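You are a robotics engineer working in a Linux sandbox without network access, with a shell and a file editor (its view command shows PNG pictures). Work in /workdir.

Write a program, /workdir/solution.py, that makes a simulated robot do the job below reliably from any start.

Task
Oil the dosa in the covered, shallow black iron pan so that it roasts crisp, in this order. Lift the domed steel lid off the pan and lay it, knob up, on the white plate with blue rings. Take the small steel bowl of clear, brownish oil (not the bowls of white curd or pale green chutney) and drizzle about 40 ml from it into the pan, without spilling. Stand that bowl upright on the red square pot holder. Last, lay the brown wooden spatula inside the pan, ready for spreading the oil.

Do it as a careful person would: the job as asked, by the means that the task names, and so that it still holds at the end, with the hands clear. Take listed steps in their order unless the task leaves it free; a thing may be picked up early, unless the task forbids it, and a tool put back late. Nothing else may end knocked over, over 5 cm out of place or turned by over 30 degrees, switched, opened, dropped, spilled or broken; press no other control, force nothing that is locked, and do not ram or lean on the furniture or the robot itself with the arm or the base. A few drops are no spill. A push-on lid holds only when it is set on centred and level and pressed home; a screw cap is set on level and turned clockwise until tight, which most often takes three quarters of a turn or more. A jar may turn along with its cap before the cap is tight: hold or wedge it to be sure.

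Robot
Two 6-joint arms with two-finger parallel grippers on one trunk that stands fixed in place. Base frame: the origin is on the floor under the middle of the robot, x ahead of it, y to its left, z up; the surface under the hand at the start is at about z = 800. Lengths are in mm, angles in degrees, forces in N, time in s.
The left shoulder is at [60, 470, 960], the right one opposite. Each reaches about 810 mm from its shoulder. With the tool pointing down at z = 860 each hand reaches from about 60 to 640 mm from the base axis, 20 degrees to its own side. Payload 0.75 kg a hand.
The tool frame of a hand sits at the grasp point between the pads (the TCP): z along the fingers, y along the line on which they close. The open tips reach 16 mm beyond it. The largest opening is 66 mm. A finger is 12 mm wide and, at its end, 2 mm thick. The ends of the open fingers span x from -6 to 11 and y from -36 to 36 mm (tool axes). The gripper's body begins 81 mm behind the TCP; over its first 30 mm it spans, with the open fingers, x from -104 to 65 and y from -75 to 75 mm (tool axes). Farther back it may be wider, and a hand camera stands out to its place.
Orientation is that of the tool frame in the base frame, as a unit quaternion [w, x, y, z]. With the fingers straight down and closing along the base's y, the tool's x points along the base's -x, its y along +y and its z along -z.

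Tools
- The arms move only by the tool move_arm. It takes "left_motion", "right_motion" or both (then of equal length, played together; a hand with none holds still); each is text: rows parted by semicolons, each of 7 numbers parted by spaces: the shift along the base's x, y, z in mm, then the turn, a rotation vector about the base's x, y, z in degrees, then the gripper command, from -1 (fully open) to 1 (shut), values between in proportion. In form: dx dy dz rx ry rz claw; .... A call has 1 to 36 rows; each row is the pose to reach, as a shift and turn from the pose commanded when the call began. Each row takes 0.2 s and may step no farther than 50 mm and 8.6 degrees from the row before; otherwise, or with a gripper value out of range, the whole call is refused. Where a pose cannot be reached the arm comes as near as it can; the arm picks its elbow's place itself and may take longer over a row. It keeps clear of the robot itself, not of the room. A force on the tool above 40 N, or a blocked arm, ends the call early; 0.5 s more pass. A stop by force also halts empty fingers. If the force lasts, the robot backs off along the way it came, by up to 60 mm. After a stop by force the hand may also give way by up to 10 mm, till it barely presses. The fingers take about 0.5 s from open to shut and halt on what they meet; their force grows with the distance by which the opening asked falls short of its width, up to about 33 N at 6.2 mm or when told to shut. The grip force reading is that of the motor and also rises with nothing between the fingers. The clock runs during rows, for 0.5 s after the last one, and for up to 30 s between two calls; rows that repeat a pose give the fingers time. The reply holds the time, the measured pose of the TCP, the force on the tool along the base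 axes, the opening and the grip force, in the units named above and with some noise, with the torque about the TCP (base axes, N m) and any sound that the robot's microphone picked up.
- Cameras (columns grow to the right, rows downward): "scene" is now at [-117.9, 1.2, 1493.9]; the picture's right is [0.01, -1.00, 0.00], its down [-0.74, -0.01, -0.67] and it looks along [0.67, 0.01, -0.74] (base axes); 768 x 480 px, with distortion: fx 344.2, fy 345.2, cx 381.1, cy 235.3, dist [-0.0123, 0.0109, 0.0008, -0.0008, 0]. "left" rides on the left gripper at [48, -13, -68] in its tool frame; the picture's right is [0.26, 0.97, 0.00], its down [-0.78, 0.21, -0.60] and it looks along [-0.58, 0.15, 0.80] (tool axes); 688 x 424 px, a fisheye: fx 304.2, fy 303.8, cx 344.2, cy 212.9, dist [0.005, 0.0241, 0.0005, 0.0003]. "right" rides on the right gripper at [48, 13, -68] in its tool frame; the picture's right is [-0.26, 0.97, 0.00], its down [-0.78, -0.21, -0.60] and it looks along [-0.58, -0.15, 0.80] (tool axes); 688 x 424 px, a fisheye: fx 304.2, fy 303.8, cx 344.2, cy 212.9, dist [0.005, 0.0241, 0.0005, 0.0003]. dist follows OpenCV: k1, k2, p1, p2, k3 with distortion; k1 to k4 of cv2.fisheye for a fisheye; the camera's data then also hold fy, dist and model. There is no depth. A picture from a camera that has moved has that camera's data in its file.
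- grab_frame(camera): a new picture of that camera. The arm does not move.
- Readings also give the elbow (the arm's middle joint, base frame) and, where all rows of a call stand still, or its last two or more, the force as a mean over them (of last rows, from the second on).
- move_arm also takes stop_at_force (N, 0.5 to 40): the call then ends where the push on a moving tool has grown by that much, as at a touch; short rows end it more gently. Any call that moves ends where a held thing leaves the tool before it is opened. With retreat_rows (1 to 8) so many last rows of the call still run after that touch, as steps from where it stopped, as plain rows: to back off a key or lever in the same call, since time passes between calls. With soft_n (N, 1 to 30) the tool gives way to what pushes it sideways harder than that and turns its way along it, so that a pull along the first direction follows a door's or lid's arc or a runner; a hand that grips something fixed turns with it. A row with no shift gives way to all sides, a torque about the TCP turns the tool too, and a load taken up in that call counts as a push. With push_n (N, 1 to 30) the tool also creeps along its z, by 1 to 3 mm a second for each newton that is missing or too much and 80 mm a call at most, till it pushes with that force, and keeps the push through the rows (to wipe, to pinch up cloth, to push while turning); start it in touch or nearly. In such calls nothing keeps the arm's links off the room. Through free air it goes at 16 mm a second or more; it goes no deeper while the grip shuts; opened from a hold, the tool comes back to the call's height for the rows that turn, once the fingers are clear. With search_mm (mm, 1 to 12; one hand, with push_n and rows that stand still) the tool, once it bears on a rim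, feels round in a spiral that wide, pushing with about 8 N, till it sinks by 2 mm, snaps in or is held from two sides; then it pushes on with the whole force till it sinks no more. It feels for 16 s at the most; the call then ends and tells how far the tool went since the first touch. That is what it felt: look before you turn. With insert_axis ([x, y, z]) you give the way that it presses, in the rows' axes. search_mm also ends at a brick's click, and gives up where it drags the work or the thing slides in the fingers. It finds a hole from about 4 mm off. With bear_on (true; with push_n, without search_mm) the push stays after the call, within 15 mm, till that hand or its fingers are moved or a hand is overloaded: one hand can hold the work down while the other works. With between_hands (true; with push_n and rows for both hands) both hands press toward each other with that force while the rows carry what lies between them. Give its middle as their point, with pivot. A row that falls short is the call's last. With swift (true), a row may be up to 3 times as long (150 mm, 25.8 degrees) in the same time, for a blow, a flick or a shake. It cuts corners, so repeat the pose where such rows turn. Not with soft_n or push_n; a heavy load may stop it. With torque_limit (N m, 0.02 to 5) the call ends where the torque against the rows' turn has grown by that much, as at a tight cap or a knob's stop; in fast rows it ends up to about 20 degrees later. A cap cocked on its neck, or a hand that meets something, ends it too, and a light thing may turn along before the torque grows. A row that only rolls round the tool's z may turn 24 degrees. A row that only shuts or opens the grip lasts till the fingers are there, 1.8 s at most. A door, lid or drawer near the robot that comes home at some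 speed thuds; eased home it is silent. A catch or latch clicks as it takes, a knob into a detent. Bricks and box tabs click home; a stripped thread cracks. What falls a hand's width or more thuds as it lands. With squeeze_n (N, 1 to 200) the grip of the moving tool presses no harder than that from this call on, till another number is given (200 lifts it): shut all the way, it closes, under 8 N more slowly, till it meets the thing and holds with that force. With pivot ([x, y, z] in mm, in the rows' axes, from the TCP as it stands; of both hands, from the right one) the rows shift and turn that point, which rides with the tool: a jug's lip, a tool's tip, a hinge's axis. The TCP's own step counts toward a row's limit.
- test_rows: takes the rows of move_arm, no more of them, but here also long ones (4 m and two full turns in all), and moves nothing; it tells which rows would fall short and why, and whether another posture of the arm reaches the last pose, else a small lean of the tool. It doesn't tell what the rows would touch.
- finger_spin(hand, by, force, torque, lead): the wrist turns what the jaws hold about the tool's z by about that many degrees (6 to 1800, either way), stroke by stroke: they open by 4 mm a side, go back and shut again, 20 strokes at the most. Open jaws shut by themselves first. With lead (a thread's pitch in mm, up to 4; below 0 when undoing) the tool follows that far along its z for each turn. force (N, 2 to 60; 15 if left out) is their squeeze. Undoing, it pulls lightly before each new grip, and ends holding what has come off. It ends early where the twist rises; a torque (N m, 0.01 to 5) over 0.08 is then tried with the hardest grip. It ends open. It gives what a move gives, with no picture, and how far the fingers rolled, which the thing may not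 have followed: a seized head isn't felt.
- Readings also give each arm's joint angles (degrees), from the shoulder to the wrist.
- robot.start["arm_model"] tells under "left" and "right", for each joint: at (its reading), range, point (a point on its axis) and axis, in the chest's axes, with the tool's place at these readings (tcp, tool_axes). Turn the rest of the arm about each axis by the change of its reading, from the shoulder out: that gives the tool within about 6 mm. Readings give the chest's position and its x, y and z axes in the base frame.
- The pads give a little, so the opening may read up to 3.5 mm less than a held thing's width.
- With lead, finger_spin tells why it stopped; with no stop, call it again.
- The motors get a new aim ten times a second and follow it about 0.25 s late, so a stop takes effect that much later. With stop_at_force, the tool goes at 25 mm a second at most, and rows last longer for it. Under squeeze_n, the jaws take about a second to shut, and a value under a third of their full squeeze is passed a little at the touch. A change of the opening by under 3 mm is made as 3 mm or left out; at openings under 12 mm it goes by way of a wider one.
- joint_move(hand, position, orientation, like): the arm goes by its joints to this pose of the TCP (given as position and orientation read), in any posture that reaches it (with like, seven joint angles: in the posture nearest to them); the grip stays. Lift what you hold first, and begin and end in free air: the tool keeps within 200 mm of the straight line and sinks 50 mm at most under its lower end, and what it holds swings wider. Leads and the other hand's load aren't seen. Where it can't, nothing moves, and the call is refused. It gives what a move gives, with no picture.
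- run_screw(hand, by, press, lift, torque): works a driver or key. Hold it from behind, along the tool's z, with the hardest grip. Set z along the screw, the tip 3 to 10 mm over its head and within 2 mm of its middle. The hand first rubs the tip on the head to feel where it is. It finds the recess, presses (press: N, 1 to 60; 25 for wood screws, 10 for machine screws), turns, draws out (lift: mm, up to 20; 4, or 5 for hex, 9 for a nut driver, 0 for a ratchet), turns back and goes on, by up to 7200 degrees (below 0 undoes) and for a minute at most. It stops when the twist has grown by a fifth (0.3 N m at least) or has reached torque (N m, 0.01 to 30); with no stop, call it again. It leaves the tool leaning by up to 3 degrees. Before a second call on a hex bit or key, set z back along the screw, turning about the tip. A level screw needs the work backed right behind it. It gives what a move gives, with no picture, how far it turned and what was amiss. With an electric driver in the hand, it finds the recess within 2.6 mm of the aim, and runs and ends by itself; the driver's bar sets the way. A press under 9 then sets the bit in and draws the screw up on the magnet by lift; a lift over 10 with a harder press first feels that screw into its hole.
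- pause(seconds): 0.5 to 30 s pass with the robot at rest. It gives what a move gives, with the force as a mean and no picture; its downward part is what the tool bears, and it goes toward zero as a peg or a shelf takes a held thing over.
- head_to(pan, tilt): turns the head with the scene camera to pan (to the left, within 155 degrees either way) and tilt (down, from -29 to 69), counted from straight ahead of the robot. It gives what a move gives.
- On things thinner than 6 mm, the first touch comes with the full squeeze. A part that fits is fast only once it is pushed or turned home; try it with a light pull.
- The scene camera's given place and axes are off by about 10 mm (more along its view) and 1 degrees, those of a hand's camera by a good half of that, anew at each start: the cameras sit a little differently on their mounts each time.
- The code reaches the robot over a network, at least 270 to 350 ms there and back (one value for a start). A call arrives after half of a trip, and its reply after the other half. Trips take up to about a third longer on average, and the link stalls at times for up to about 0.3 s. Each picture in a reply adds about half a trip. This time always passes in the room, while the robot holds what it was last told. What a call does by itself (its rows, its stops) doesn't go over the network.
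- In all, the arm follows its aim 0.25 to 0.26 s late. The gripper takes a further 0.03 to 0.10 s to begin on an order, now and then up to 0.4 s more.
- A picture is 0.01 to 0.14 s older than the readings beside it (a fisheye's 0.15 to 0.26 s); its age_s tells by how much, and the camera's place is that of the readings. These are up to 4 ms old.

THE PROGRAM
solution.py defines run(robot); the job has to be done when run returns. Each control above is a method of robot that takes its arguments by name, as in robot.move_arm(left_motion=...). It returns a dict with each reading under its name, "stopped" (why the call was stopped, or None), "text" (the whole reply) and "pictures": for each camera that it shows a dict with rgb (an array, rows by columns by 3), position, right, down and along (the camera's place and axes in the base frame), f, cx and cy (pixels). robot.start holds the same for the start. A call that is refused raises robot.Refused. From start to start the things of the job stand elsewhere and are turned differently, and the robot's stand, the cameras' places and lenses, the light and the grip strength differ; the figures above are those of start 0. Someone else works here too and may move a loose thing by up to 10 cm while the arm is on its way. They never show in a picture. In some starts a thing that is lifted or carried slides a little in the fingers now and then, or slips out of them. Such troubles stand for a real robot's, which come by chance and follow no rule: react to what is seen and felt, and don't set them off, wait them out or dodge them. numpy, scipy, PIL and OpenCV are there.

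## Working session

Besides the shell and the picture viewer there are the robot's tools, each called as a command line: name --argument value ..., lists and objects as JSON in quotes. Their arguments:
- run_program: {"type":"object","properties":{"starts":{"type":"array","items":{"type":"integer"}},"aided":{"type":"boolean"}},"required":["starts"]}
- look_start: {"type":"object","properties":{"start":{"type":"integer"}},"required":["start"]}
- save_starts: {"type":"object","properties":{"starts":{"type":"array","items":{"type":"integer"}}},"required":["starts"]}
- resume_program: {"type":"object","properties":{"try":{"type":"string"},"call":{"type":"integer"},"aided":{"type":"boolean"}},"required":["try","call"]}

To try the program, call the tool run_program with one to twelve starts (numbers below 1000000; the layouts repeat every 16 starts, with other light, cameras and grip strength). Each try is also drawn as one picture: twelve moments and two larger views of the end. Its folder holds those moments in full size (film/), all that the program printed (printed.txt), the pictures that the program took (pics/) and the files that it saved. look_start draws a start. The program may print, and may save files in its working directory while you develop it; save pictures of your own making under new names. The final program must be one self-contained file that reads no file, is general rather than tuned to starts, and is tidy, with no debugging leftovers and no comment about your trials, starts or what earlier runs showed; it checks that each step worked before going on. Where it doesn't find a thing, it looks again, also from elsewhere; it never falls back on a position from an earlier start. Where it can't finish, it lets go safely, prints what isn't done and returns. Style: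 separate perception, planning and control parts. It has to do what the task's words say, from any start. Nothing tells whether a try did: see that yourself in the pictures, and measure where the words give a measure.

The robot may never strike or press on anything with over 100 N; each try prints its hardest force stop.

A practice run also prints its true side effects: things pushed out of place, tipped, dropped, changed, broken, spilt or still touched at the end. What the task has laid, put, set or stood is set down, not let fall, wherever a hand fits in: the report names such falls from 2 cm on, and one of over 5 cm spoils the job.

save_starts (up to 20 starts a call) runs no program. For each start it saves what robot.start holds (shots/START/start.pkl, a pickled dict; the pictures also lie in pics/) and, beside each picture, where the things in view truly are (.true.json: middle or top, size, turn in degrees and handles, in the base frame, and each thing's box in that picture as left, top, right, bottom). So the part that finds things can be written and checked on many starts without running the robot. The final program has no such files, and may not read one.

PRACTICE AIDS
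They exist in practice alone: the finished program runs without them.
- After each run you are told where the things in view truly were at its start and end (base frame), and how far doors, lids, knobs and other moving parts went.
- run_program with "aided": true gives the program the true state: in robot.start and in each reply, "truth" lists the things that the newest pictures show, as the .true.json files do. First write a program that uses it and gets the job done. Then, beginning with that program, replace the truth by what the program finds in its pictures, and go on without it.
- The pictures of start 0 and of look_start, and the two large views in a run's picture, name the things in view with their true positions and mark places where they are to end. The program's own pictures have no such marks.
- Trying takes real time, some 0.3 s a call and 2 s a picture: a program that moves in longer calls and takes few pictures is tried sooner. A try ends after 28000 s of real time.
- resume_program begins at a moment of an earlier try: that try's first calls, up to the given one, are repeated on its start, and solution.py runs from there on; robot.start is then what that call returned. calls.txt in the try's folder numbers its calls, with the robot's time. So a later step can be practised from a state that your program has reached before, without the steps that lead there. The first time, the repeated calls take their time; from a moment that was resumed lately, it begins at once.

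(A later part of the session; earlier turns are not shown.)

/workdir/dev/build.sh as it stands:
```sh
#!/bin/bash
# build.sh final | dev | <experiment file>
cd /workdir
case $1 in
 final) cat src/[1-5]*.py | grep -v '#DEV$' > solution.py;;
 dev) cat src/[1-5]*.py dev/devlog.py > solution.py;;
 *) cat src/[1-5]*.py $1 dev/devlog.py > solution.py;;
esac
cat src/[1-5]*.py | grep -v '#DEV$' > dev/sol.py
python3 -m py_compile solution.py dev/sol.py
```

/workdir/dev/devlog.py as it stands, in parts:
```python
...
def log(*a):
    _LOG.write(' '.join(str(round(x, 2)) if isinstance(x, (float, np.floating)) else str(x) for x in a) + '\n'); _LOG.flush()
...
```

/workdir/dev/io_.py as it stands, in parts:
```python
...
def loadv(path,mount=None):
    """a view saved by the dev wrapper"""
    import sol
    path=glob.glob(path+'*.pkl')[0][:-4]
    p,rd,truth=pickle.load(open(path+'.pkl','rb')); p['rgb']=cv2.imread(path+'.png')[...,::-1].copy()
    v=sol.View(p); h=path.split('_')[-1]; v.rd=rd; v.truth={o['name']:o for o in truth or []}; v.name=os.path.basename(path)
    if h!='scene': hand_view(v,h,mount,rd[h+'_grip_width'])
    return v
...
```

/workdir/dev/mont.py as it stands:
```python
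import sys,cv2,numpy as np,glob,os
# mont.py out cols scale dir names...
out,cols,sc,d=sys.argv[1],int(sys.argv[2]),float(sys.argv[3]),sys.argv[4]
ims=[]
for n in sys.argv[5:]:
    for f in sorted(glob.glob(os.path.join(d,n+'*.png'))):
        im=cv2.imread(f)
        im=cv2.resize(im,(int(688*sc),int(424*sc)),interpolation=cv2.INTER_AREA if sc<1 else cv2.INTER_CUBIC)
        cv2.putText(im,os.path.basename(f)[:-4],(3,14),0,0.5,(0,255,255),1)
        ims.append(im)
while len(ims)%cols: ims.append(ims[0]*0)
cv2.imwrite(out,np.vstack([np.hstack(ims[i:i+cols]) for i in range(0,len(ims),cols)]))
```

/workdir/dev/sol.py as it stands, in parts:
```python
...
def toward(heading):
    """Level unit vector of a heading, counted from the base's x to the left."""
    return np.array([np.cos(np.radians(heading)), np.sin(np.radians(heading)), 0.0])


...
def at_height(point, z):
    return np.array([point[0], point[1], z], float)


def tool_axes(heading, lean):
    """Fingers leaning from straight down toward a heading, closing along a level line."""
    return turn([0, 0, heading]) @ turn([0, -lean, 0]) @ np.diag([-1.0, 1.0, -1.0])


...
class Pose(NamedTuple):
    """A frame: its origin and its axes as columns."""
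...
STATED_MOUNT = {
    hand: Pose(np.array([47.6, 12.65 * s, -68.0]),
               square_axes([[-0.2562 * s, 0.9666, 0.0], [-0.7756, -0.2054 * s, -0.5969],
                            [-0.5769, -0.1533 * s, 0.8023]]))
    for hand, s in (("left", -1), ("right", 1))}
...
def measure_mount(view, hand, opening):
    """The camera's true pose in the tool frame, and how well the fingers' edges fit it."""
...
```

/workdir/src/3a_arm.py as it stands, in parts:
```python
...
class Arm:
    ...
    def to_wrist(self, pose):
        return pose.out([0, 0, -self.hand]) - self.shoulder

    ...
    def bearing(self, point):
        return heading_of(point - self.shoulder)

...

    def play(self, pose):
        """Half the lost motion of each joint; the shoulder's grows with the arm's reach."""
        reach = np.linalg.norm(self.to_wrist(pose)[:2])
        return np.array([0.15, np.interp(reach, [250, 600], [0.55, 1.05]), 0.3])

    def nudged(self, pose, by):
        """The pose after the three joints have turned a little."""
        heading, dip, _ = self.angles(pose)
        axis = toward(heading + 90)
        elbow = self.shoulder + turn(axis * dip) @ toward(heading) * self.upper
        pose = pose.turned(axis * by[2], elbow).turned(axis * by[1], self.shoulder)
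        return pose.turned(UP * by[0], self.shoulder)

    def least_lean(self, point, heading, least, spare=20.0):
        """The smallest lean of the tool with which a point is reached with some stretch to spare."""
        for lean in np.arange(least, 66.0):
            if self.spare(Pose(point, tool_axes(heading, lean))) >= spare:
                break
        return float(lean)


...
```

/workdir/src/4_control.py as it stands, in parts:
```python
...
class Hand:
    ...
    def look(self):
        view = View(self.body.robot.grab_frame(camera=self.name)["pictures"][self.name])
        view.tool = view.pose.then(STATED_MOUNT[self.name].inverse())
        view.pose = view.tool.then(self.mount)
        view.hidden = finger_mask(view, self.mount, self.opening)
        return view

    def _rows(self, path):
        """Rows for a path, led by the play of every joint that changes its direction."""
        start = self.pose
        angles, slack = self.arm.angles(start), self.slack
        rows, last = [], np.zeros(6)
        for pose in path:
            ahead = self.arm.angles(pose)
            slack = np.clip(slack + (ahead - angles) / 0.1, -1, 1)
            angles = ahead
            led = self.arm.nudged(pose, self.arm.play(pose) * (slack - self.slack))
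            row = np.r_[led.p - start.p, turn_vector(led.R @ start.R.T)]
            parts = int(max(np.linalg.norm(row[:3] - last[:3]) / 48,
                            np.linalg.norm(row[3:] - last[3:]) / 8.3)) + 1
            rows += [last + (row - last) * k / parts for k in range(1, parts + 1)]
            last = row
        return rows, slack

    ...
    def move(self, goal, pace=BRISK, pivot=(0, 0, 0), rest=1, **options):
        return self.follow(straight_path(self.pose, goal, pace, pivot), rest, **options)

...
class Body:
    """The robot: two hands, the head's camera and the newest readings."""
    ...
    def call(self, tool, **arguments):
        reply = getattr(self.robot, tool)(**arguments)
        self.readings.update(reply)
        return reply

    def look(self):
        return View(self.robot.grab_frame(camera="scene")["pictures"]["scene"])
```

View /workdir/dev/a.png

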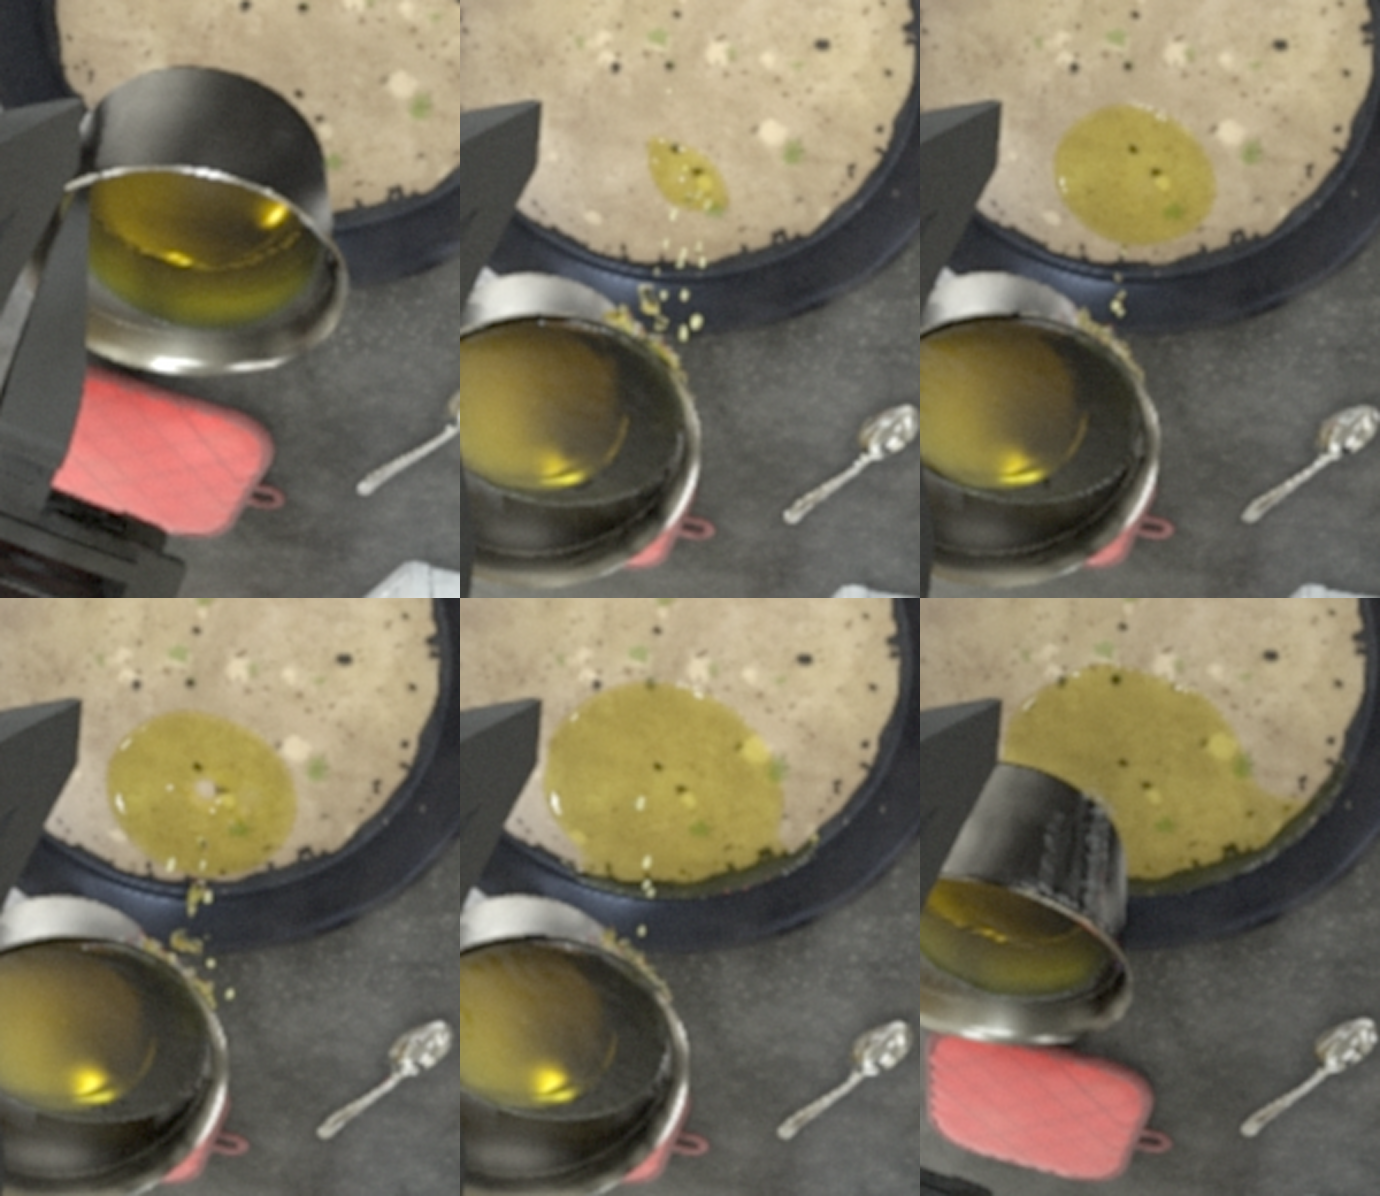

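```bash
cd /workdir
python3 - <<'EOF'
s=open('src/3a_arm.py').read()
a=s.index('    def play('); b=s.index('    def nudged')
s=s[:a]+'''    def lead(self, pose, slack):
        """How far each joint's aim must lie ahead of it: friction and, at the shoulder, sag."""
        reach = np.linalg.norm(self.to_wrist(pose)[:2])
        play = np.array([0.15, np.interp(reach, [250, 600], [0.65, 1.1]), 0.25])
        return play * slack - [0, np.interp(reach, [250, 600], [0.0, 0.7]), 0]

'''+s[b:]
open('src/3a_arm.py','w').write(s)
s=open('src/4_control.py').read()
s=s.replace('''        rows, last = [], np.zeros(6)
''','''        lead = self.arm.lead(start, slack)
        rows, last = [], np.zeros(6)
''').replace("self.arm.play(pose) * (slack - self.slack)","self.arm.lead(pose, slack) - lead")
open('src/4_control.py','w').write(s)
EOF
cat > dev/e6.py <<'EOF'
def run(robot):
    B=Body(robot); L,R=B.left,B.right
    T=robot.truth
    B.call('head_to',pan=0,tilt=47)
    for H,s in ((L,1),(R,-1)):
        H.move(Pose(np.array([300,330*s,1130.]),tool_axes(-25*s,10)))
        H.move(Pose(np.array([400,400*s,1220.]),tool_axes(-12*s,72)))
        v=H.look(); v.hidden[:]=False; H.mount,sup=measure_mount(v,H.name,H.opening); log('mount',H.name,H.mount.p-STATED_MOUNT[H.name].p,sup)
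    B.look()
    pan=at_height(T['steel pan lid']['centre'],826); bowl=at_height(pan+[288,-166,0],861)
    sp=T['wooden spatula']; c=np.array(sp['centre']); hd=sp['yaw']%180
    R.move(Pose(np.array([330,-330,1080.]),tool_axes(30,15)))
    R.move(Pose(bowl+[-90,-50,150],tool_axes(35,25))); R.look()
    R.move(Pose(bowl+[-70,-25,65],tool_axes(45,45))); R.look()
    R.move(Pose(np.array([400,-330,1000.]),tool_axes(45,20)))
    R.move(Pose(at_height(c,950)-20*toward(hd),tool_axes(hd,5))); R.look()
    R.move(Pose(at_height(c,870)-18*toward(hd),tool_axes(hd,22))); R.look()
    hd=L.arm.bearing(pan); lean=L.arm.least_lean(at_height(pan,900),hd,15)
    L.move(Pose(np.array([330,280,1080.]),tool_axes(-35,15)))
    L.move(Pose(at_height(pan,990)-35*toward(hd),tool_axes(hd,lean))); L.look()
    L.move(Pose(at_height(pan,920)-8*toward(hd),tool_axes(hd,lean))); L.look()
EOF
dev/build.sh dev/e6.py
```

```text
(no output)
```

run_program --starts '[16,17,18,21,23,24,26,30]' --aided true

```text
start 16: the program ran to its end; ended at 43 s after 23 calls; force stops 0; side effects: none; picture: runs/008_start16/film.png
truly, at the start (base frame, mm): steel pan lid middle [450.0, 50.0, 852.0], turned -90.0 degrees; dinner plate middle [430.0, 370.0, 812.0], turned -90.0 degrees; steel oil bowl middle [738.0, -116.0, 831.0], turned -90.0 degrees; iron dosa pan middle [450.0, 50.0, 813.0], turned -90.0 degrees; pot holder middle [478.0, -285.0, 806.0], turned 89.0 degrees; wooden spatula middle [303.0, -297.0, 807.0], turned -121.0 degrees; oil spoon middle [615.0, -150.0, 807.0], turned 82.0 degrees; right burner knob middle [638.0, 75.0, 881.0], turned to 0.0 degrees (shut 0.0, open 170.0)
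truly, at the end (base frame, mm): steel pan lid middle [450.0, 50.0, 852.0], turned -90.0 degrees; dinner plate middle [430.0, 370.0, 812.0], turned -90.0 degrees; steel oil bowl middle [738.0, -116.0, 831.0], turned -90.0 degrees; iron dosa pan middle [450.0, 50.0, 813.0], turned -90.0 degrees; pot holder middle [478.0, -285.0, 806.0], turned 89.0 degrees; wooden spatula middle [303.0, -297.0, 807.0], turned -121.0 degrees; right burner knob middle [638.0, 75.0, 881.0], turned to 0.0 degrees (shut 0.0, open 170.0); oil spoon middle [615.0, -150.0, 807.0], turned 82.0 degrees; middle burner knob middle [638.0, 307.0, 881.0], turned to 0.0 degrees (shut 0.0, open 170.0); dish cloth middle [353.0, -653.0, 801.0], its own corners [[274.0, -568.0, 801.0], [269.0, -727.0, 801.0], [428.0, -735.0, 801.0], [433.0, -575.0, 801.0]], 100% lying open; burner head middle [828.0, 76.0, 913.0], turned -90.0 degrees; low pan support middle [828.0, 76.0, 925.0], turned -45.0 degrees; drip tray middle [828.0, 76.0, 905.0], turned -70.0 degrees; top right drawers drawer middle [491.0, -600.0, 688.0], slid to 0.0 (shut 0.0, open 475.0); lid middle [771.0, -213.0, 940.0], turned -72.0 degrees; right pot cupboard door middle [289.0, -215.0, 458.0], turned to 0.0 degrees (shut 0.0, open 108.0)
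truly, parts that move: right burner knob turns from 0 (shut) to 170 (open) degrees: 0 at the start, 0 to 0 on the way, 0 at the end; middle burner knob turns from 0 (shut) to 170 (open) degrees: 0 at the start, 0 to 0 on the way, 0 at the end; left burner knob turns from 0 (shut) to 170 (open) degrees: 0 at the start, 0 to 0 on the way, 0 at the end; top right drawers drawer slides from 0 (shut) to 475 (open) mm: 0 at the start, 0 to 0 on the way, 0 at the end; right pot cupboard door turns from 0 (shut) to 108 (open) degrees: 0 at the start, 0 to 0 on the way, 0 at the end

start 17: the program ran to its end; ended at 45 s after 23 calls; force stops 0; side effects: none; picture: runs/008_start17/film.png
truly, at the start (base frame, mm): steel pan lid middle [400.0, -50.0, 852.0], turned -90.0 degrees; dinner plate middle [380.0, 270.0, 812.0], turned -90.0 degrees; steel oil bowl middle [688.0, -216.0, 831.0], turned -90.0 degrees; iron dosa pan middle [400.0, -50.0, 813.0], turned -90.0 degrees; pot holder middle [411.0, -423.0, 806.0], turned -96.0 degrees; wooden spatula middle [234.0, -386.0, 807.0], turned 90.0 degrees; right burner knob middle [588.0, -25.0, 881.0], turned to 0.0 degrees (shut 0.0, open 170.0); middle burner knob middle [588.0, 207.0, 881.0], turned to 0.0 degrees (shut 0.0, open 170.0); oil spoon middle [565.0, -250.0, 807.0], turned 82.0 degrees; lid middle [721.0, -313.0, 940.0], turned -72.0 degrees
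truly, at the end (base frame, mm): steel pan lid middle [400.0, -50.0, 852.0], turned -90.0 degrees; dinner plate middle [380.0, 270.0, 812.0], turned -90.0 degrees; steel oil bowl middle [688.0, -216.0, 831.0], turned -90.0 degrees; iron dosa pan middle [400.0, -50.0, 813.0], turned -90.0 degrees; pot holder middle [411.0, -423.0, 806.0], turned -96.0 degrees; wooden spatula middle [234.0, -386.0, 807.0], turned 90.0 degrees; oil spoon middle [565.0, -250.0, 807.0], turned 82.0 degrees; middle burner knob middle [588.0, 207.0, 881.0], turned to 0.0 degrees (shut 0.0, open 170.0); dish cloth middle [303.0, -753.0, 801.0], its own corners [[224.0, -668.0, 801.0], [219.0, -827.0, 801.0], [378.0, -835.0, 801.0], [383.0, -675.0, 801.0]], 100% lying open; burner head middle [778.0, -24.0, 913.0], turned -90.0 degrees; low pan support middle [778.0, -24.0, 925.0], turned -45.0 degrees; drip tray middle [778.0, -24.0, 905.0], turned -70.0 degrees; top right drawers drawer middle [441.0, -700.0, 688.0], slid to 0.0 (shut 0.0, open 475.0); lid middle [721.0, -313.0, 940.0], turned -72.0 degrees; oil jar middle [721.0, -313.0, 874.0], turned -72.0 degrees; tongs middle [564.0, -695.0, 815.0], turned -90.0 degrees
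truly, parts that move: right burner knob turns from 0 (shut) to 170 (open) degrees: 0 at the start, 0 to 0 on the way, 0 at the end; middle burner knob turns from 0 (shut) to 170 (open) degrees: 0 at the start, 0 to 0 on the way, 0 at the end; left burner knob turns from 0 (shut) to 170 (open) degrees: 0 at the start, 0 to 0 on the way, 0 at the end; top right drawers drawer slides from 0 (shut) to 475 (open) mm: 0 at the start, 0 to 0 on the way, 0 at the end

start 18: the program ran to its end; ended at 46 s after 23 calls; force stops 0; side effects: none; picture: runs/008_start18/film.png
truly, at the start (base frame, mm): steel pan lid middle [450.0, 0.0, 852.0], turned -90.0 degrees; dinner plate middle [495.0, 400.0, 812.0], turned -93.0 degrees; steel oil bowl middle [738.0, -166.0, 831.0], turned -90.0 degrees; iron dosa pan middle [450.0, 0.0, 813.0], turned -90.0 degrees; pot holder middle [471.0, -303.0, 806.0], turned 54.0 degrees; wooden spatula middle [298.0, -419.0, 807.0], turned -72.0 degrees; right burner knob middle [638.0, 26.0, 881.0], turned to 0.0 degrees (shut 0.0, open 170.0); middle burner knob middle [638.0, 257.0, 881.0], turned to 0.0 degrees (shut 0.0, open 170.0)
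truly, at the end (base frame, mm): steel pan lid middle [450.0, 0.0, 852.0], turned -90.0 degrees; dinner plate middle [495.0, 400.0, 812.0], turned -93.0 degrees; steel oil bowl middle [738.0, -166.0, 831.0], turned -90.0 degrees; iron dosa pan middle [450.0, 0.0, 813.0], turned -90.0 degrees; pot holder middle [471.0, -303.0, 806.0], turned 54.0 degrees; wooden spatula middle [298.0, -419.0, 807.0], turned -72.0 degrees; right burner knob middle [638.0, 26.0, 881.0], turned to 0.0 degrees (shut 0.0, open 170.0); dish cloth middle [353.0, -703.0, 801.0], its own corners [[274.0, -618.0, 801.0], [269.0, -777.0, 801.0], [428.0, -784.0, 801.0], [433.0, -625.0, 801.0]], 100% lying open; oil spoon middle [615.0, -200.0, 807.0], turned 82.0 degrees; top right drawers drawer middle [491.0, -650.0, 688.0], slid to 0.0 (shut 0.0, open 475.0); tongs middle [615.0, -645.0, 815.0], turned -90.0 degrees; burner head middle [828.0, 27.0, 913.0], turned -90.0 degrees; low pan support middle [828.0, 27.0, 925.0], turned -45.0 degrees; drip tray middle [828.0, 27.0, 905.0], turned -70.0 degrees; second right drawers drawer middle [491.0, -650.0, 566.0], slid to 0.0 (shut 0.0, open 475.0); chilli middle [500.0, -800.0, 810.0], turned -80.0 degrees
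truly, parts that move: right burner knob turns from 0 (shut) to 170 (open) degrees: 0 at the start, 0 to 0 on the way, 0 at the end; middle burner knob turns from 0 (shut) to 170 (open) degrees: 0 at the start, 0 to 0 on the way, 0 at the end; left burner knob turns from 0 (shut) to 170 (open) degrees: 0 at the start, 0 to 0 on the way, 0 at the end; top right drawers drawer slides from 0 (shut) to 475 (open) mm: 0 at the start, 0 to 0 on the way, 0 at the end; second right drawers drawer slides from 0 (shut) to 475 (open) mm: 0 at the start, 0 to 0 on the way, 0 at the end

start 21: the program ran to its end; ended at 45 s after 23 calls; force stops 0; side effects: none; picture: runs/008_start21/film.png
truly, at the start (base frame, mm): steel pan lid middle [400.0, 0.0, 852.0], turned -90.0 degrees; dinner plate middle [380.0, 320.0, 812.0], turned -90.0 degrees; steel oil bowl middle [688.0, -166.0, 831.0], turned -90.0 degrees; iron dosa pan middle [400.0, 0.0, 813.0], turned -90.0 degrees; pot holder middle [419.0, -305.0, 806.0], turned 54.0 degrees; wooden spatula middle [280.0, -329.0, 807.0], turned -90.0 degrees; oil spoon middle [565.0, -200.0, 807.0], turned 82.0 degrees; right burner knob middle [588.0, 26.0, 881.0], turned to 0.0 degrees (shut 0.0, open 170.0); middle burner knob middle [588.0, 257.0, 881.0], turned to 0.0 degrees (shut 0.0, open 170.0); lid middle [722.0, -263.0, 940.0], turned -72.0 degrees; oil jar middle [722.0, -263.0, 874.0], turned -72.0 degrees
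truly, at the end (base frame, mm): steel pan lid middle [400.0, 0.0, 852.0], turned -90.0 degrees; dinner plate middle [380.0, 320.0, 812.0], turned -90.0 degrees; steel oil bowl middle [688.0, -166.0, 831.0], turned -90.0 degrees; iron dosa pan middle [400.0, 0.0, 813.0], turned -90.0 degrees; pot holder middle [419.0, -305.0, 806.0], turned 54.0 degrees; wooden spatula middle [280.0, -329.0, 807.0], turned -90.0 degrees; right burner knob middle [588.0, 26.0, 881.0], turned to 0.0 degrees (shut 0.0, open 170.0); oil spoon middle [565.0, -200.0, 807.0], turned 82.0 degrees; middle burner knob middle [588.0, 257.0, 881.0], turned to 0.0 degrees (shut 0.0, open 170.0); dish cloth middle [303.0, -703.0, 801.0], its own corners [[224.0, -618.0, 801.0], [219.0, -777.0, 801.0], [378.0, -784.0, 801.0], [383.0, -625.0, 801.0]], 100% lying open; top right drawers drawer middle [441.0, -650.0, 688.0], slid to 0.0 (shut 0.0, open 475.0); burner head middle [778.0, 27.0, 913.0], turned -90.0 degrees; low pan support middle [778.0, 27.0, 925.0], turned -45.0 degrees; drip tray middle [778.0, 27.0, 905.0], turned -70.0 degrees; tongs middle [565.0, -645.0, 815.0], turned -90.0 degrees; cinnamon jar middle [685.0, -395.0, 923.0], turned 180.0 degrees
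truly, parts that move: right burner knob turns from 0 (shut) to 170 (open) degrees: 0 at the start, 0 to 0 on the way, 0 at the end; middle burner knob turns from 0 (shut) to 170 (open) degrees: 0 at the start, 0 to 0 on the way, 0 at the end; left burner knob turns from 0 (shut) to 170 (open) degrees: 0 at the start, 0 to 0 on the way, 0 at the end; top right drawers drawer slides from 0 (shut) to 475 (open) mm: 0 at the start, 0 to 0 on the way, 0 at the end

start 23: the program ran to its end; ended at 44 s after 23 calls; force stops 0; side effects: none; picture: runs/008_start23/film.png
truly, at the start (base frame, mm): steel pan lid middle [400.0, 0.0, 852.0], turned -90.0 degrees; dinner plate middle [380.0, 320.0, 812.0], turned -90.0 degrees; steel oil bowl middle [688.0, -166.0, 831.0], turned -90.0 degrees; iron dosa pan middle [400.0, 0.0, 813.0], turned -90.0 degrees; pot holder middle [449.0, -381.0, 806.0], turned 6.0 degrees; wooden spatula middle [271.0, -416.0, 807.0], turned 103.0 degrees; right burner knob middle [588.0, 25.0, 881.0], turned to 0.0 degrees (shut 0.0, open 170.0); oil spoon middle [565.0, -200.0, 807.0], turned 82.0 degrees; middle burner knob middle [588.0, 257.0, 881.0], turned to 0.0 degrees (shut 0.0, open 170.0)
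truly, at the end (base frame, mm): steel pan lid middle [400.0, 0.0, 852.0], turned -90.0 degrees; dinner plate middle [380.0, 320.0, 812.0], turned -90.0 degrees; steel oil bowl middle [688.0, -166.0, 831.0], turned -90.0 degrees; iron dosa pan middle [400.0, 0.0, 813.0], turned -90.0 degrees; pot holder middle [449.0, -381.0, 806.0], turned 6.0 degrees; wooden spatula middle [328.0, -476.0, 807.0], turned 102.0 degrees; right burner knob middle [588.0, 25.0, 881.0], turned to 0.0 degrees (shut 0.0, open 170.0); dish cloth middle [303.0, -703.0, 801.0], its own corners [[224.0, -618.0, 801.0], [219.0, -777.0, 801.0], [378.0, -785.0, 801.0], [383.0, -625.0, 801.0]], 100% lying open; oil spoon middle [565.0, -200.0, 807.0], turned 82.0 degrees; middle burner knob middle [588.0, 257.0, 881.0], turned to 0.0 degrees (shut 0.0, open 170.0); top right drawers drawer middle [441.0, -650.0, 688.0], slid to 0.0 (shut 0.0, open 475.0); tongs middle [564.0, -645.0, 815.0], turned -90.0 degrees; burner head middle [778.0, 26.0, 913.0], turned -90.0 degrees; low pan support middle [778.0, 26.0, 925.0], turned -45.0 degrees; drip tray middle [778.0, 26.0, 905.0], turned -70.0 degrees; second right drawers drawer middle [441.0, -650.0, 566.0], slid to 0.0 (shut 0.0, open 475.0)
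truly, parts that move: right burner knob turns from 0 (shut) to 170 (open) degrees: 0 at the start, 0 to 0 on the way, 0 at the end; middle burner knob turns from 0 (shut) to 170 (open) degrees: 0 at the start, 0 to 0 on the way, 0 at the end; left burner knob turns from 0 (shut) to 170 (open) degrees: 0 at the start, 0 to 0 on the way, 0 at the end; top right drawers drawer slides from 0 (shut) to 475 (open) mm: 0 at the start, 0 to 0 on the way, 0 at the end; second right drawers drawer slides from 0 (shut) to 475 (open) mm: 0 at the start, 0 to 0 on the way, 0 at the end

start 24: the program ran to its end; ended at 43 s after 23 calls; force stops 0; side effects: none; picture: runs/008_start24/film.png
truly, at the start (base frame, mm): steel pan lid middle [400.0, 0.0, 852.0], turned -90.0 degrees; dinner plate middle [380.0, 320.0, 812.0], turned -90.0 degrees; steel oil bowl middle [688.0, -166.0, 831.0], turned -90.0 degrees; iron dosa pan middle [400.0, 0.0, 813.0], turned -90.0 degrees; pot holder middle [444.0, -374.0, 806.0], turned 85.0 degrees; wooden spatula middle [272.0, -348.0, 807.0], turned 64.0 degrees; right burner knob middle [588.0, 25.0, 881.0], turned to 0.0 degrees (shut 0.0, open 170.0); middle burner knob middle [588.0, 257.0, 881.0], turned to 0.0 degrees (shut 0.0, open 170.0); oil spoon middle [565.0, -200.0, 807.0], turned 82.0 degrees; low pan support middle [778.0, 26.0, 925.0], turned -45.0 degrees; burner head middle [778.0, 26.0, 913.0], turned -90.0 degrees; drip tray middle [778.0, 26.0, 905.0], turned -70.0 degrees
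truly, at the end (base frame, mm): steel pan lid middle [400.0, 0.0, 852.0], turned -90.0 degrees; dinner plate middle [380.0, 320.0, 812.0], turned -90.0 degrees; steel oil bowl middle [688.0, -166.0, 831.0], turned -90.0 degrees; iron dosa pan middle [400.0, 0.0, 813.0], turned -90.0 degrees; pot holder middle [444.0, -374.0, 806.0], turned 85.0 degrees; wooden spatula middle [272.0, -348.0, 807.0], turned 64.0 degrees; right burner knob middle [588.0, 25.0, 881.0], turned to 0.0 degrees (shut 0.0, open 170.0); oil spoon middle [565.0, -200.0, 807.0], turned 82.0 degrees; middle burner knob middle [588.0, 257.0, 881.0], turned to 0.0 degrees (shut 0.0, open 170.0); dish cloth middle [303.0, -703.0, 801.0], its own corners [[224.0, -618.0, 801.0], [219.0, -777.0, 801.0], [378.0, -785.0, 801.0], [383.0, -625.0, 801.0]], 100% lying open; burner head middle [778.0, 26.0, 913.0], turned -90.0 degrees; low pan support middle [778.0, 26.0, 925.0], turned -45.0 degrees; drip tray middle [778.0, 26.0, 905.0], turned -70.0 degrees; top right drawers drawer middle [441.0, -650.0, 688.0], slid to 0.0 (shut 0.0, open 475.0); tongs middle [564.0, -645.0, 815.0], turned -90.0 degrees; lid middle [721.0, -263.0, 940.0], turned -72.0 degrees
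truly, parts that move: right burner knob turns from 0 (shut) to 170 (open) degrees: 0 at the start, 0 to 0 on the way, 0 at the end; middle burner knob turns from 0 (shut) to 170 (open) degrees: 0 at the start, 0 to 0 on the way, 0 at the end; left burner knob turns from 0 (shut) to 170 (open) degrees: 0 at the start, 0 to 0 on the way, 0 at the end; top right drawers drawer slides from 0 (shut) to 475 (open) mm: 0 at the start, 0 to 0 on the way, 0 at the end

start 26: the program ran to its end; ended at 45 s after 23 calls; force stops 0; side effects: none; picture: runs/008_start26/film.png
truly, at the start (base frame, mm): steel pan lid middle [400.0, 0.0, 852.0], turned -90.0 degrees; dinner plate middle [450.0, 438.0, 812.0], turned -90.0 degrees; steel oil bowl middle [688.0, -166.0, 831.0], turned -90.0 degrees; iron dosa pan middle [400.0, 0.0, 813.0], turned -90.0 degrees; pot holder middle [402.0, -418.0, 806.0], turned -157.0 degrees; wooden spatula middle [244.0, -431.0, 807.0], turned -84.0 degrees; right burner knob middle [588.0, 25.0, 881.0], turned to 0.0 degrees (shut 0.0, open 170.0); middle burner knob middle [588.0, 257.0, 881.0], turned to 0.0 degrees (shut 0.0, open 170.0); oil spoon middle [565.0, -200.0, 807.0], turned 82.0 degrees
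truly, at the end (base frame, mm): steel pan lid middle [400.0, 0.0, 852.0], turned -90.0 degrees; dinner plate middle [450.0, 438.0, 812.0], turned -90.0 degrees; steel oil bowl middle [688.0, -166.0, 831.0], turned -90.0 degrees; iron dosa pan middle [400.0, 0.0, 813.0], turned -90.0 degrees; pot holder middle [402.0, -418.0, 806.0], turned -157.0 degrees; wooden spatula middle [267.0, -357.0, 807.0], turned -82.0 degrees; right burner knob middle [588.0, 25.0, 881.0], turned to 0.0 degrees (shut 0.0, open 170.0); dish cloth middle [303.0, -703.0, 801.0], its own corners [[224.0, -618.0, 801.0], [219.0, -777.0, 801.0], [378.0, -785.0, 801.0], [383.0, -625.0, 801.0]], 100% lying open; oil spoon middle [565.0, -200.0, 807.0], turned 82.0 degrees; middle burner knob middle [588.0, 257.0, 881.0], turned to 0.0 degrees (shut 0.0, open 170.0); top right drawers drawer middle [441.0, -650.0, 688.0], slid to 0.0 (shut 0.0, open 475.0); tongs middle [564.0, -645.0, 815.0], turned -90.0 degrees; burner head middle [778.0, 26.0, 913.0], turned -90.0 degrees; low pan support middle [778.0, 26.0, 925.0], turned -45.0 degrees; drip tray middle [778.0, 26.0, 905.0], turned -70.0 degrees; second right drawers drawer middle [441.0, -650.0, 566.0], slid to 0.0 (shut 0.0, open 475.0)
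truly, parts that move: right burner knob turns from 0 (shut) to 170 (open) degrees: 0 at the start, 0 to 0 on the way, 0 at the end; middle burner knob turns from 0 (shut) to 170 (open) degrees: 0 at the start, 0 to 0 on the way, 0 at the end; left burner knob turns from 0 (shut) to 170 (open) degrees: 0 at the start, 0 to 0 on the way, 0 at the end; top right drawers drawer slides from 0 (shut) to 475 (open) mm: 0 at the start, 0 to 0 on the way, 0 at the end; second right drawers drawer slides from 0 (shut) to 475 (open) mm: 0 at the start, 0 to 0 on the way, 0 at the end

start 30: the program ran to its end; ended at 45 s after 23 calls; force stops 0; side effects: none; picture: runs/008_start30/film.png
truly, at the start (base frame, mm): steel pan lid middle [400.0, -50.0, 852.0], turned -90.0 degrees; dinner plate middle [380.0, 270.0, 812.0], turned -90.0 degrees; steel oil bowl middle [688.0, -216.0, 831.0], turned -90.0 degrees; iron dosa pan middle [400.0, -50.0, 813.0], turned -90.0 degrees; pot holder middle [437.0, -429.0, 806.0], turned 163.0 degrees; wooden spatula middle [256.0, -470.0, 807.0], turned 66.0 degrees; oil spoon middle [565.0, -250.0, 807.0], turned 82.0 degrees; right burner knob middle [588.0, -25.0, 881.0], turned to 0.0 degrees (shut 0.0, open 170.0); lid middle [721.0, -313.0, 940.0], turned -72.0 degrees; oil jar middle [721.0, -313.0, 874.0], turned -72.0 degrees; middle burner knob middle [588.0, 207.0, 881.0], turned to 0.0 degrees (shut 0.0, open 170.0); black pepper jar middle [780.0, -445.0, 1045.0], turned 180.0 degrees; lid middle [786.0, -363.0, 913.0], turned -90.0 degrees; turmeric jar middle [765.0, -445.0, 923.0], turned 180.0 degrees; lid middle [780.0, -445.0, 1079.0], turned 180.0 degrees; spice rack middle [778.0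, -443.0, 951.0], turned -90.0 degrees
truly, at the end (base frame, mm): steel pan lid middle [400.0, -50.0, 852.0], turned -90.0 degrees; dinner plate middle [380.0, 270.0, 812.0], turned -90.0 degrees; steel oil bowl middle [688.0, -216.0, 831.0], turned -90.0 degrees; iron dosa pan middle [400.0, -50.0, 813.0], turned -90.0 degrees; pot holder middle [437.0, -429.0, 806.0], turned 163.0 degrees; wooden spatula middle [256.0, -470.0, 807.0], turned 66.0 degrees; right burner knob middle [588.0, -25.0, 881.0], turned to 0.0 degrees (shut 0.0, open 170.0); dish cloth middle [303.0, -753.0, 801.0], its own corners [[224.0, -668.0, 801.0], [219.0, -827.0, 801.0], [378.0, -835.0, 801.0], [383.0, -675.0, 801.0]], 100% lying open; oil spoon middle [565.0, -250.0, 807.0], turned 82.0 degrees; middle burner knob middle [588.0, 207.0, 881.0], turned to 0.0 degrees (shut 0.0, open 170.0); top right drawers drawer middle [441.0, -700.0, 688.0], slid to 0.0 (shut 0.0, open 475.0); tongs middle [564.0, -695.0, 815.0], turned -90.0 degrees; burner head middle [778.0, -24.0, 913.0], turned -90.0 degrees; low pan support middle [778.0, -24.0, 925.0], turned -45.0 degrees; drip tray middle [778.0, -24.0, 905.0], turned -70.0 degrees; second right drawers drawer middle [441.0, -700.0, 566.0], slid to 0.0 (shut 0.0, open 475.0)
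truly, parts that move: right burner knob turns from 0 (shut) to 170 (open) degrees: 0 at the start, 0 to 0 on the way, 0 at the end; middle burner knob turns from 0 (shut) to 170 (open) degrees: 0 at the start, 0 to 0 on the way, 0 at the end; left burner knob turns from 0 (shut) to 170 (open) degrees: 0 at the start, 0 to 0 on the way, 0 at the end; top right drawers drawer slides from 0 (shut) to 475 (open) mm: 0 at the start, 0 to 0 on the way, 0 at the end; second right drawers drawer slides from 0 (shut) to 475 (open) mm: 0 at the start, 0 to 0 on the way, 0 at the end
```

```bash
cd /workdir; ls; ls src dev runs; cat dev/build.sh; cat src/1_geometry.py
```

```text
__pycache__
dev
pics
runs
shots
solution.py
src
start0
dev:
__pycache__
a.png
b.png
base.py
build.sh
devlog.py
e1.py
e2.py
e3.py
e4.py
e5.py
e6.py
io_.py
m0.png
m1.png
m2.png
m3.png
mont.py
mount.pkl
sol.py
t1.py
t2.py
t3.py
t4.py
t5.py
t6.py
t7.py
t8.py
t_hyst.py
t_ik.py

runs:
002_start3
003_start3
004_start0
004_start3
005_start3
005_start8
006_start3
007_start3
008_start16
008_start17
008_start18
008_start21
008_start23
008_start24
008_start26
008_start30

src:
1_geometry.py
2a_fit.py
3a_arm.py
4_control.py
#!/bin/bash
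# build.sh final | dev | <experiment file>
cd /workdir
case $1 in
 final) cat src/[1-5]*.py | grep -v '#DEV$' > solution.py;;
 dev) cat src/[1-5]*.py dev/devlog.py > solution.py;;
 *) cat src/[1-5]*.py $1 dev/devlog.py > solution.py;;
esac
cat src/[1-5]*.py | grep -v '#DEV$' > dev/sol.py
python3 -m py_compile solution.py dev/sol.py
"""Oil the dosa: lid onto the plate, 40 ml of oil into the pan, bowl onto the pot holder,
spatula into the pan. Lengths are in mm, angles in degrees, places in the base frame."""
import copy
from typing import NamedTuple

import cv2
import numpy as np
from scipy.ndimage import map_coordinates, uniform_filter1d
from scipy.optimize import brentq, least_squares
from scipy.spatial.transform import Rotation

# --------------------------------------------------------------------------------------
# Geometry
# --------------------------------------------------------------------------------------
UP = np.array([0.0, 0.0, 1.0])


def unit(v):
    v = np.asarray(v, float)
    return v / (np.linalg.norm(v, axis=-1, keepdims=True) + 1e-12)


def turn(vector):
    """Rotation matrix of a rotation vector in degrees."""
    return Rotation.from_rotvec(np.radians(vector)).as_matrix()


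def turn_vector(matrix):
    return np.degrees(Rotation.from_matrix(matrix).as_rotvec())


def angle_between(a, b):
    return float(np.degrees(np.arccos(np.clip(unit(a) @ unit(b), -1, 1))))


def toward(heading):
    """Level unit vector of a heading, counted from the base's x to the left."""
    return np.array([np.cos(np.radians(heading)), np.sin(np.radians(heading)), 0.0])


def heading_of(v):
    return float(np.degrees(np.arctan2(v[1], v[0])))


def wrap(angle):
    return (angle + 180) % 360 - 180


def at_height(point, z):
    return np.array([point[0], point[1], z], float)


def tool_axes(heading, lean):
    """Fingers leaning from straight down toward a heading, closing along a level line."""
    return turn([0, 0, heading]) @ turn([0, -lean, 0]) @ np.diag([-1.0, 1.0, -1.0])


def ring(centre, radius, axis=UP, count=72):
    """Points of a circle and the outward direction at each."""
    axis = unit(axis)
    a = unit(np.cross([0.0, 1.0, 0.0], axis))
    t = np.linspace(0, 2 * np.pi, count, endpoint=False)[:, None]
    outward = np.cos(t) * a + np.sin(t) * np.cross(axis, a)
    return np.asarray(centre, float) + radius * outward, outward


class Pose(NamedTuple):
    """A frame: its origin and its axes as columns."""
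    p: np.ndarray
    R: np.ndarray

    def out(self, local):
        return self.p + np.asarray(local, float) @ self.R.T

    def into(self, point):
        return (np.asarray(point, float) - self.p) @ self.R

    def shifted(self, by):
        return Pose(self.p + np.asarray(by, float), self.R)

    def turned(self, vector, about):
        R = turn(vector)
        return Pose(about + R @ (self.p - about), R @ self.R)

    def then(self, other):
        return Pose(self.out(other.p), self.R @ other.R)

    def inverse(self):
        return Pose(-self.p @ self.R, self.R.T)


def square_axes(columns):
    u, _, vt = np.linalg.svd(np.array(columns, float).T)
    return u @ vt


class View:
    """A picture with its lens and its camera's pose; a hand's view also has the tool's pose."""

    def __init__(self, picture):
        self.rgb = np.asarray(picture["rgb"], np.float32)
        self.pose = Pose(np.array(picture["position"], float),
                         square_axes([picture["right"], picture["down"], picture["along"]]))
        self.focal = np.array([picture["f"], picture.get("fy", picture["f"])])
        self.middle = np.array([picture["cx"], picture["cy"]])
        self.dist = np.r_[np.ravel(picture.get("dist", [])), np.zeros(5)][:5]
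        self.fisheye = picture.get("model") == "fisheye"
        self.tool = None
        self.hidden = np.zeros(self.rgb.shape[:2], bool)

    def seen_from(self, pose):
        other = copy.copy(self)
        other.pose = pose
        return other

    def project(self, points):
        x, y, z = np.moveaxis(self.pose.into(points), -1, 0)
        k = self.dist
        if self.fisheye:
            r = np.hypot(x, y) + 1e-9
            t = np.arctan2(r, z)
            gain = t * np.polyval([k[3], k[2], k[1], k[0], 1], t * t) / r
            u, v = x * gain, y * gain
        else:
            a, b = x / np.maximum(z, 1e-3), y / np.maximum(z, 1e-3)
            r2 = np.minimum(a * a + b * b, 9.0)
            gain = np.polyval([k[4], k[1], k[0], 1], r2)
            u = a * gain + 2 * k[2] * a * b + k[3] * (r2 + 2 * a * a)
            v = b * gain + k[2] * (r2 + 2 * b * b) + 2 * k[3] * a * b
        return np.stack([u, v], -1) * self.focal + self.middle

    def sample(self, image, pixels, order=1):
        return map_coordinates(image, [pixels[..., 1], pixels[..., 0]], order=order,
                               mode="nearest", prefilter=False)

    def shows(self, pixels):
        """Which pixels lie in the picture and are not covered by the hand's own fingers."""
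        rows, cols = self.hidden.shape
        u, v = np.round(np.moveaxis(np.clip(pixels, -9, 9999), -1, 0)).astype(int)
        inside = (u >= 2) & (u < cols - 2) & (v >= 2) & (v < rows - 2)
        return inside & ~self.hidden[np.clip(v, 0, rows - 1), np.clip(u, 0, cols - 1)]

    def shade(self, blur=0.8):
        """Logarithmic brightness, so that an edge's strength does not depend on exposure."""
        return np.log(cv2.GaussianBlur(self.rgb.mean(2), (0, 0), blur) + 12)
```

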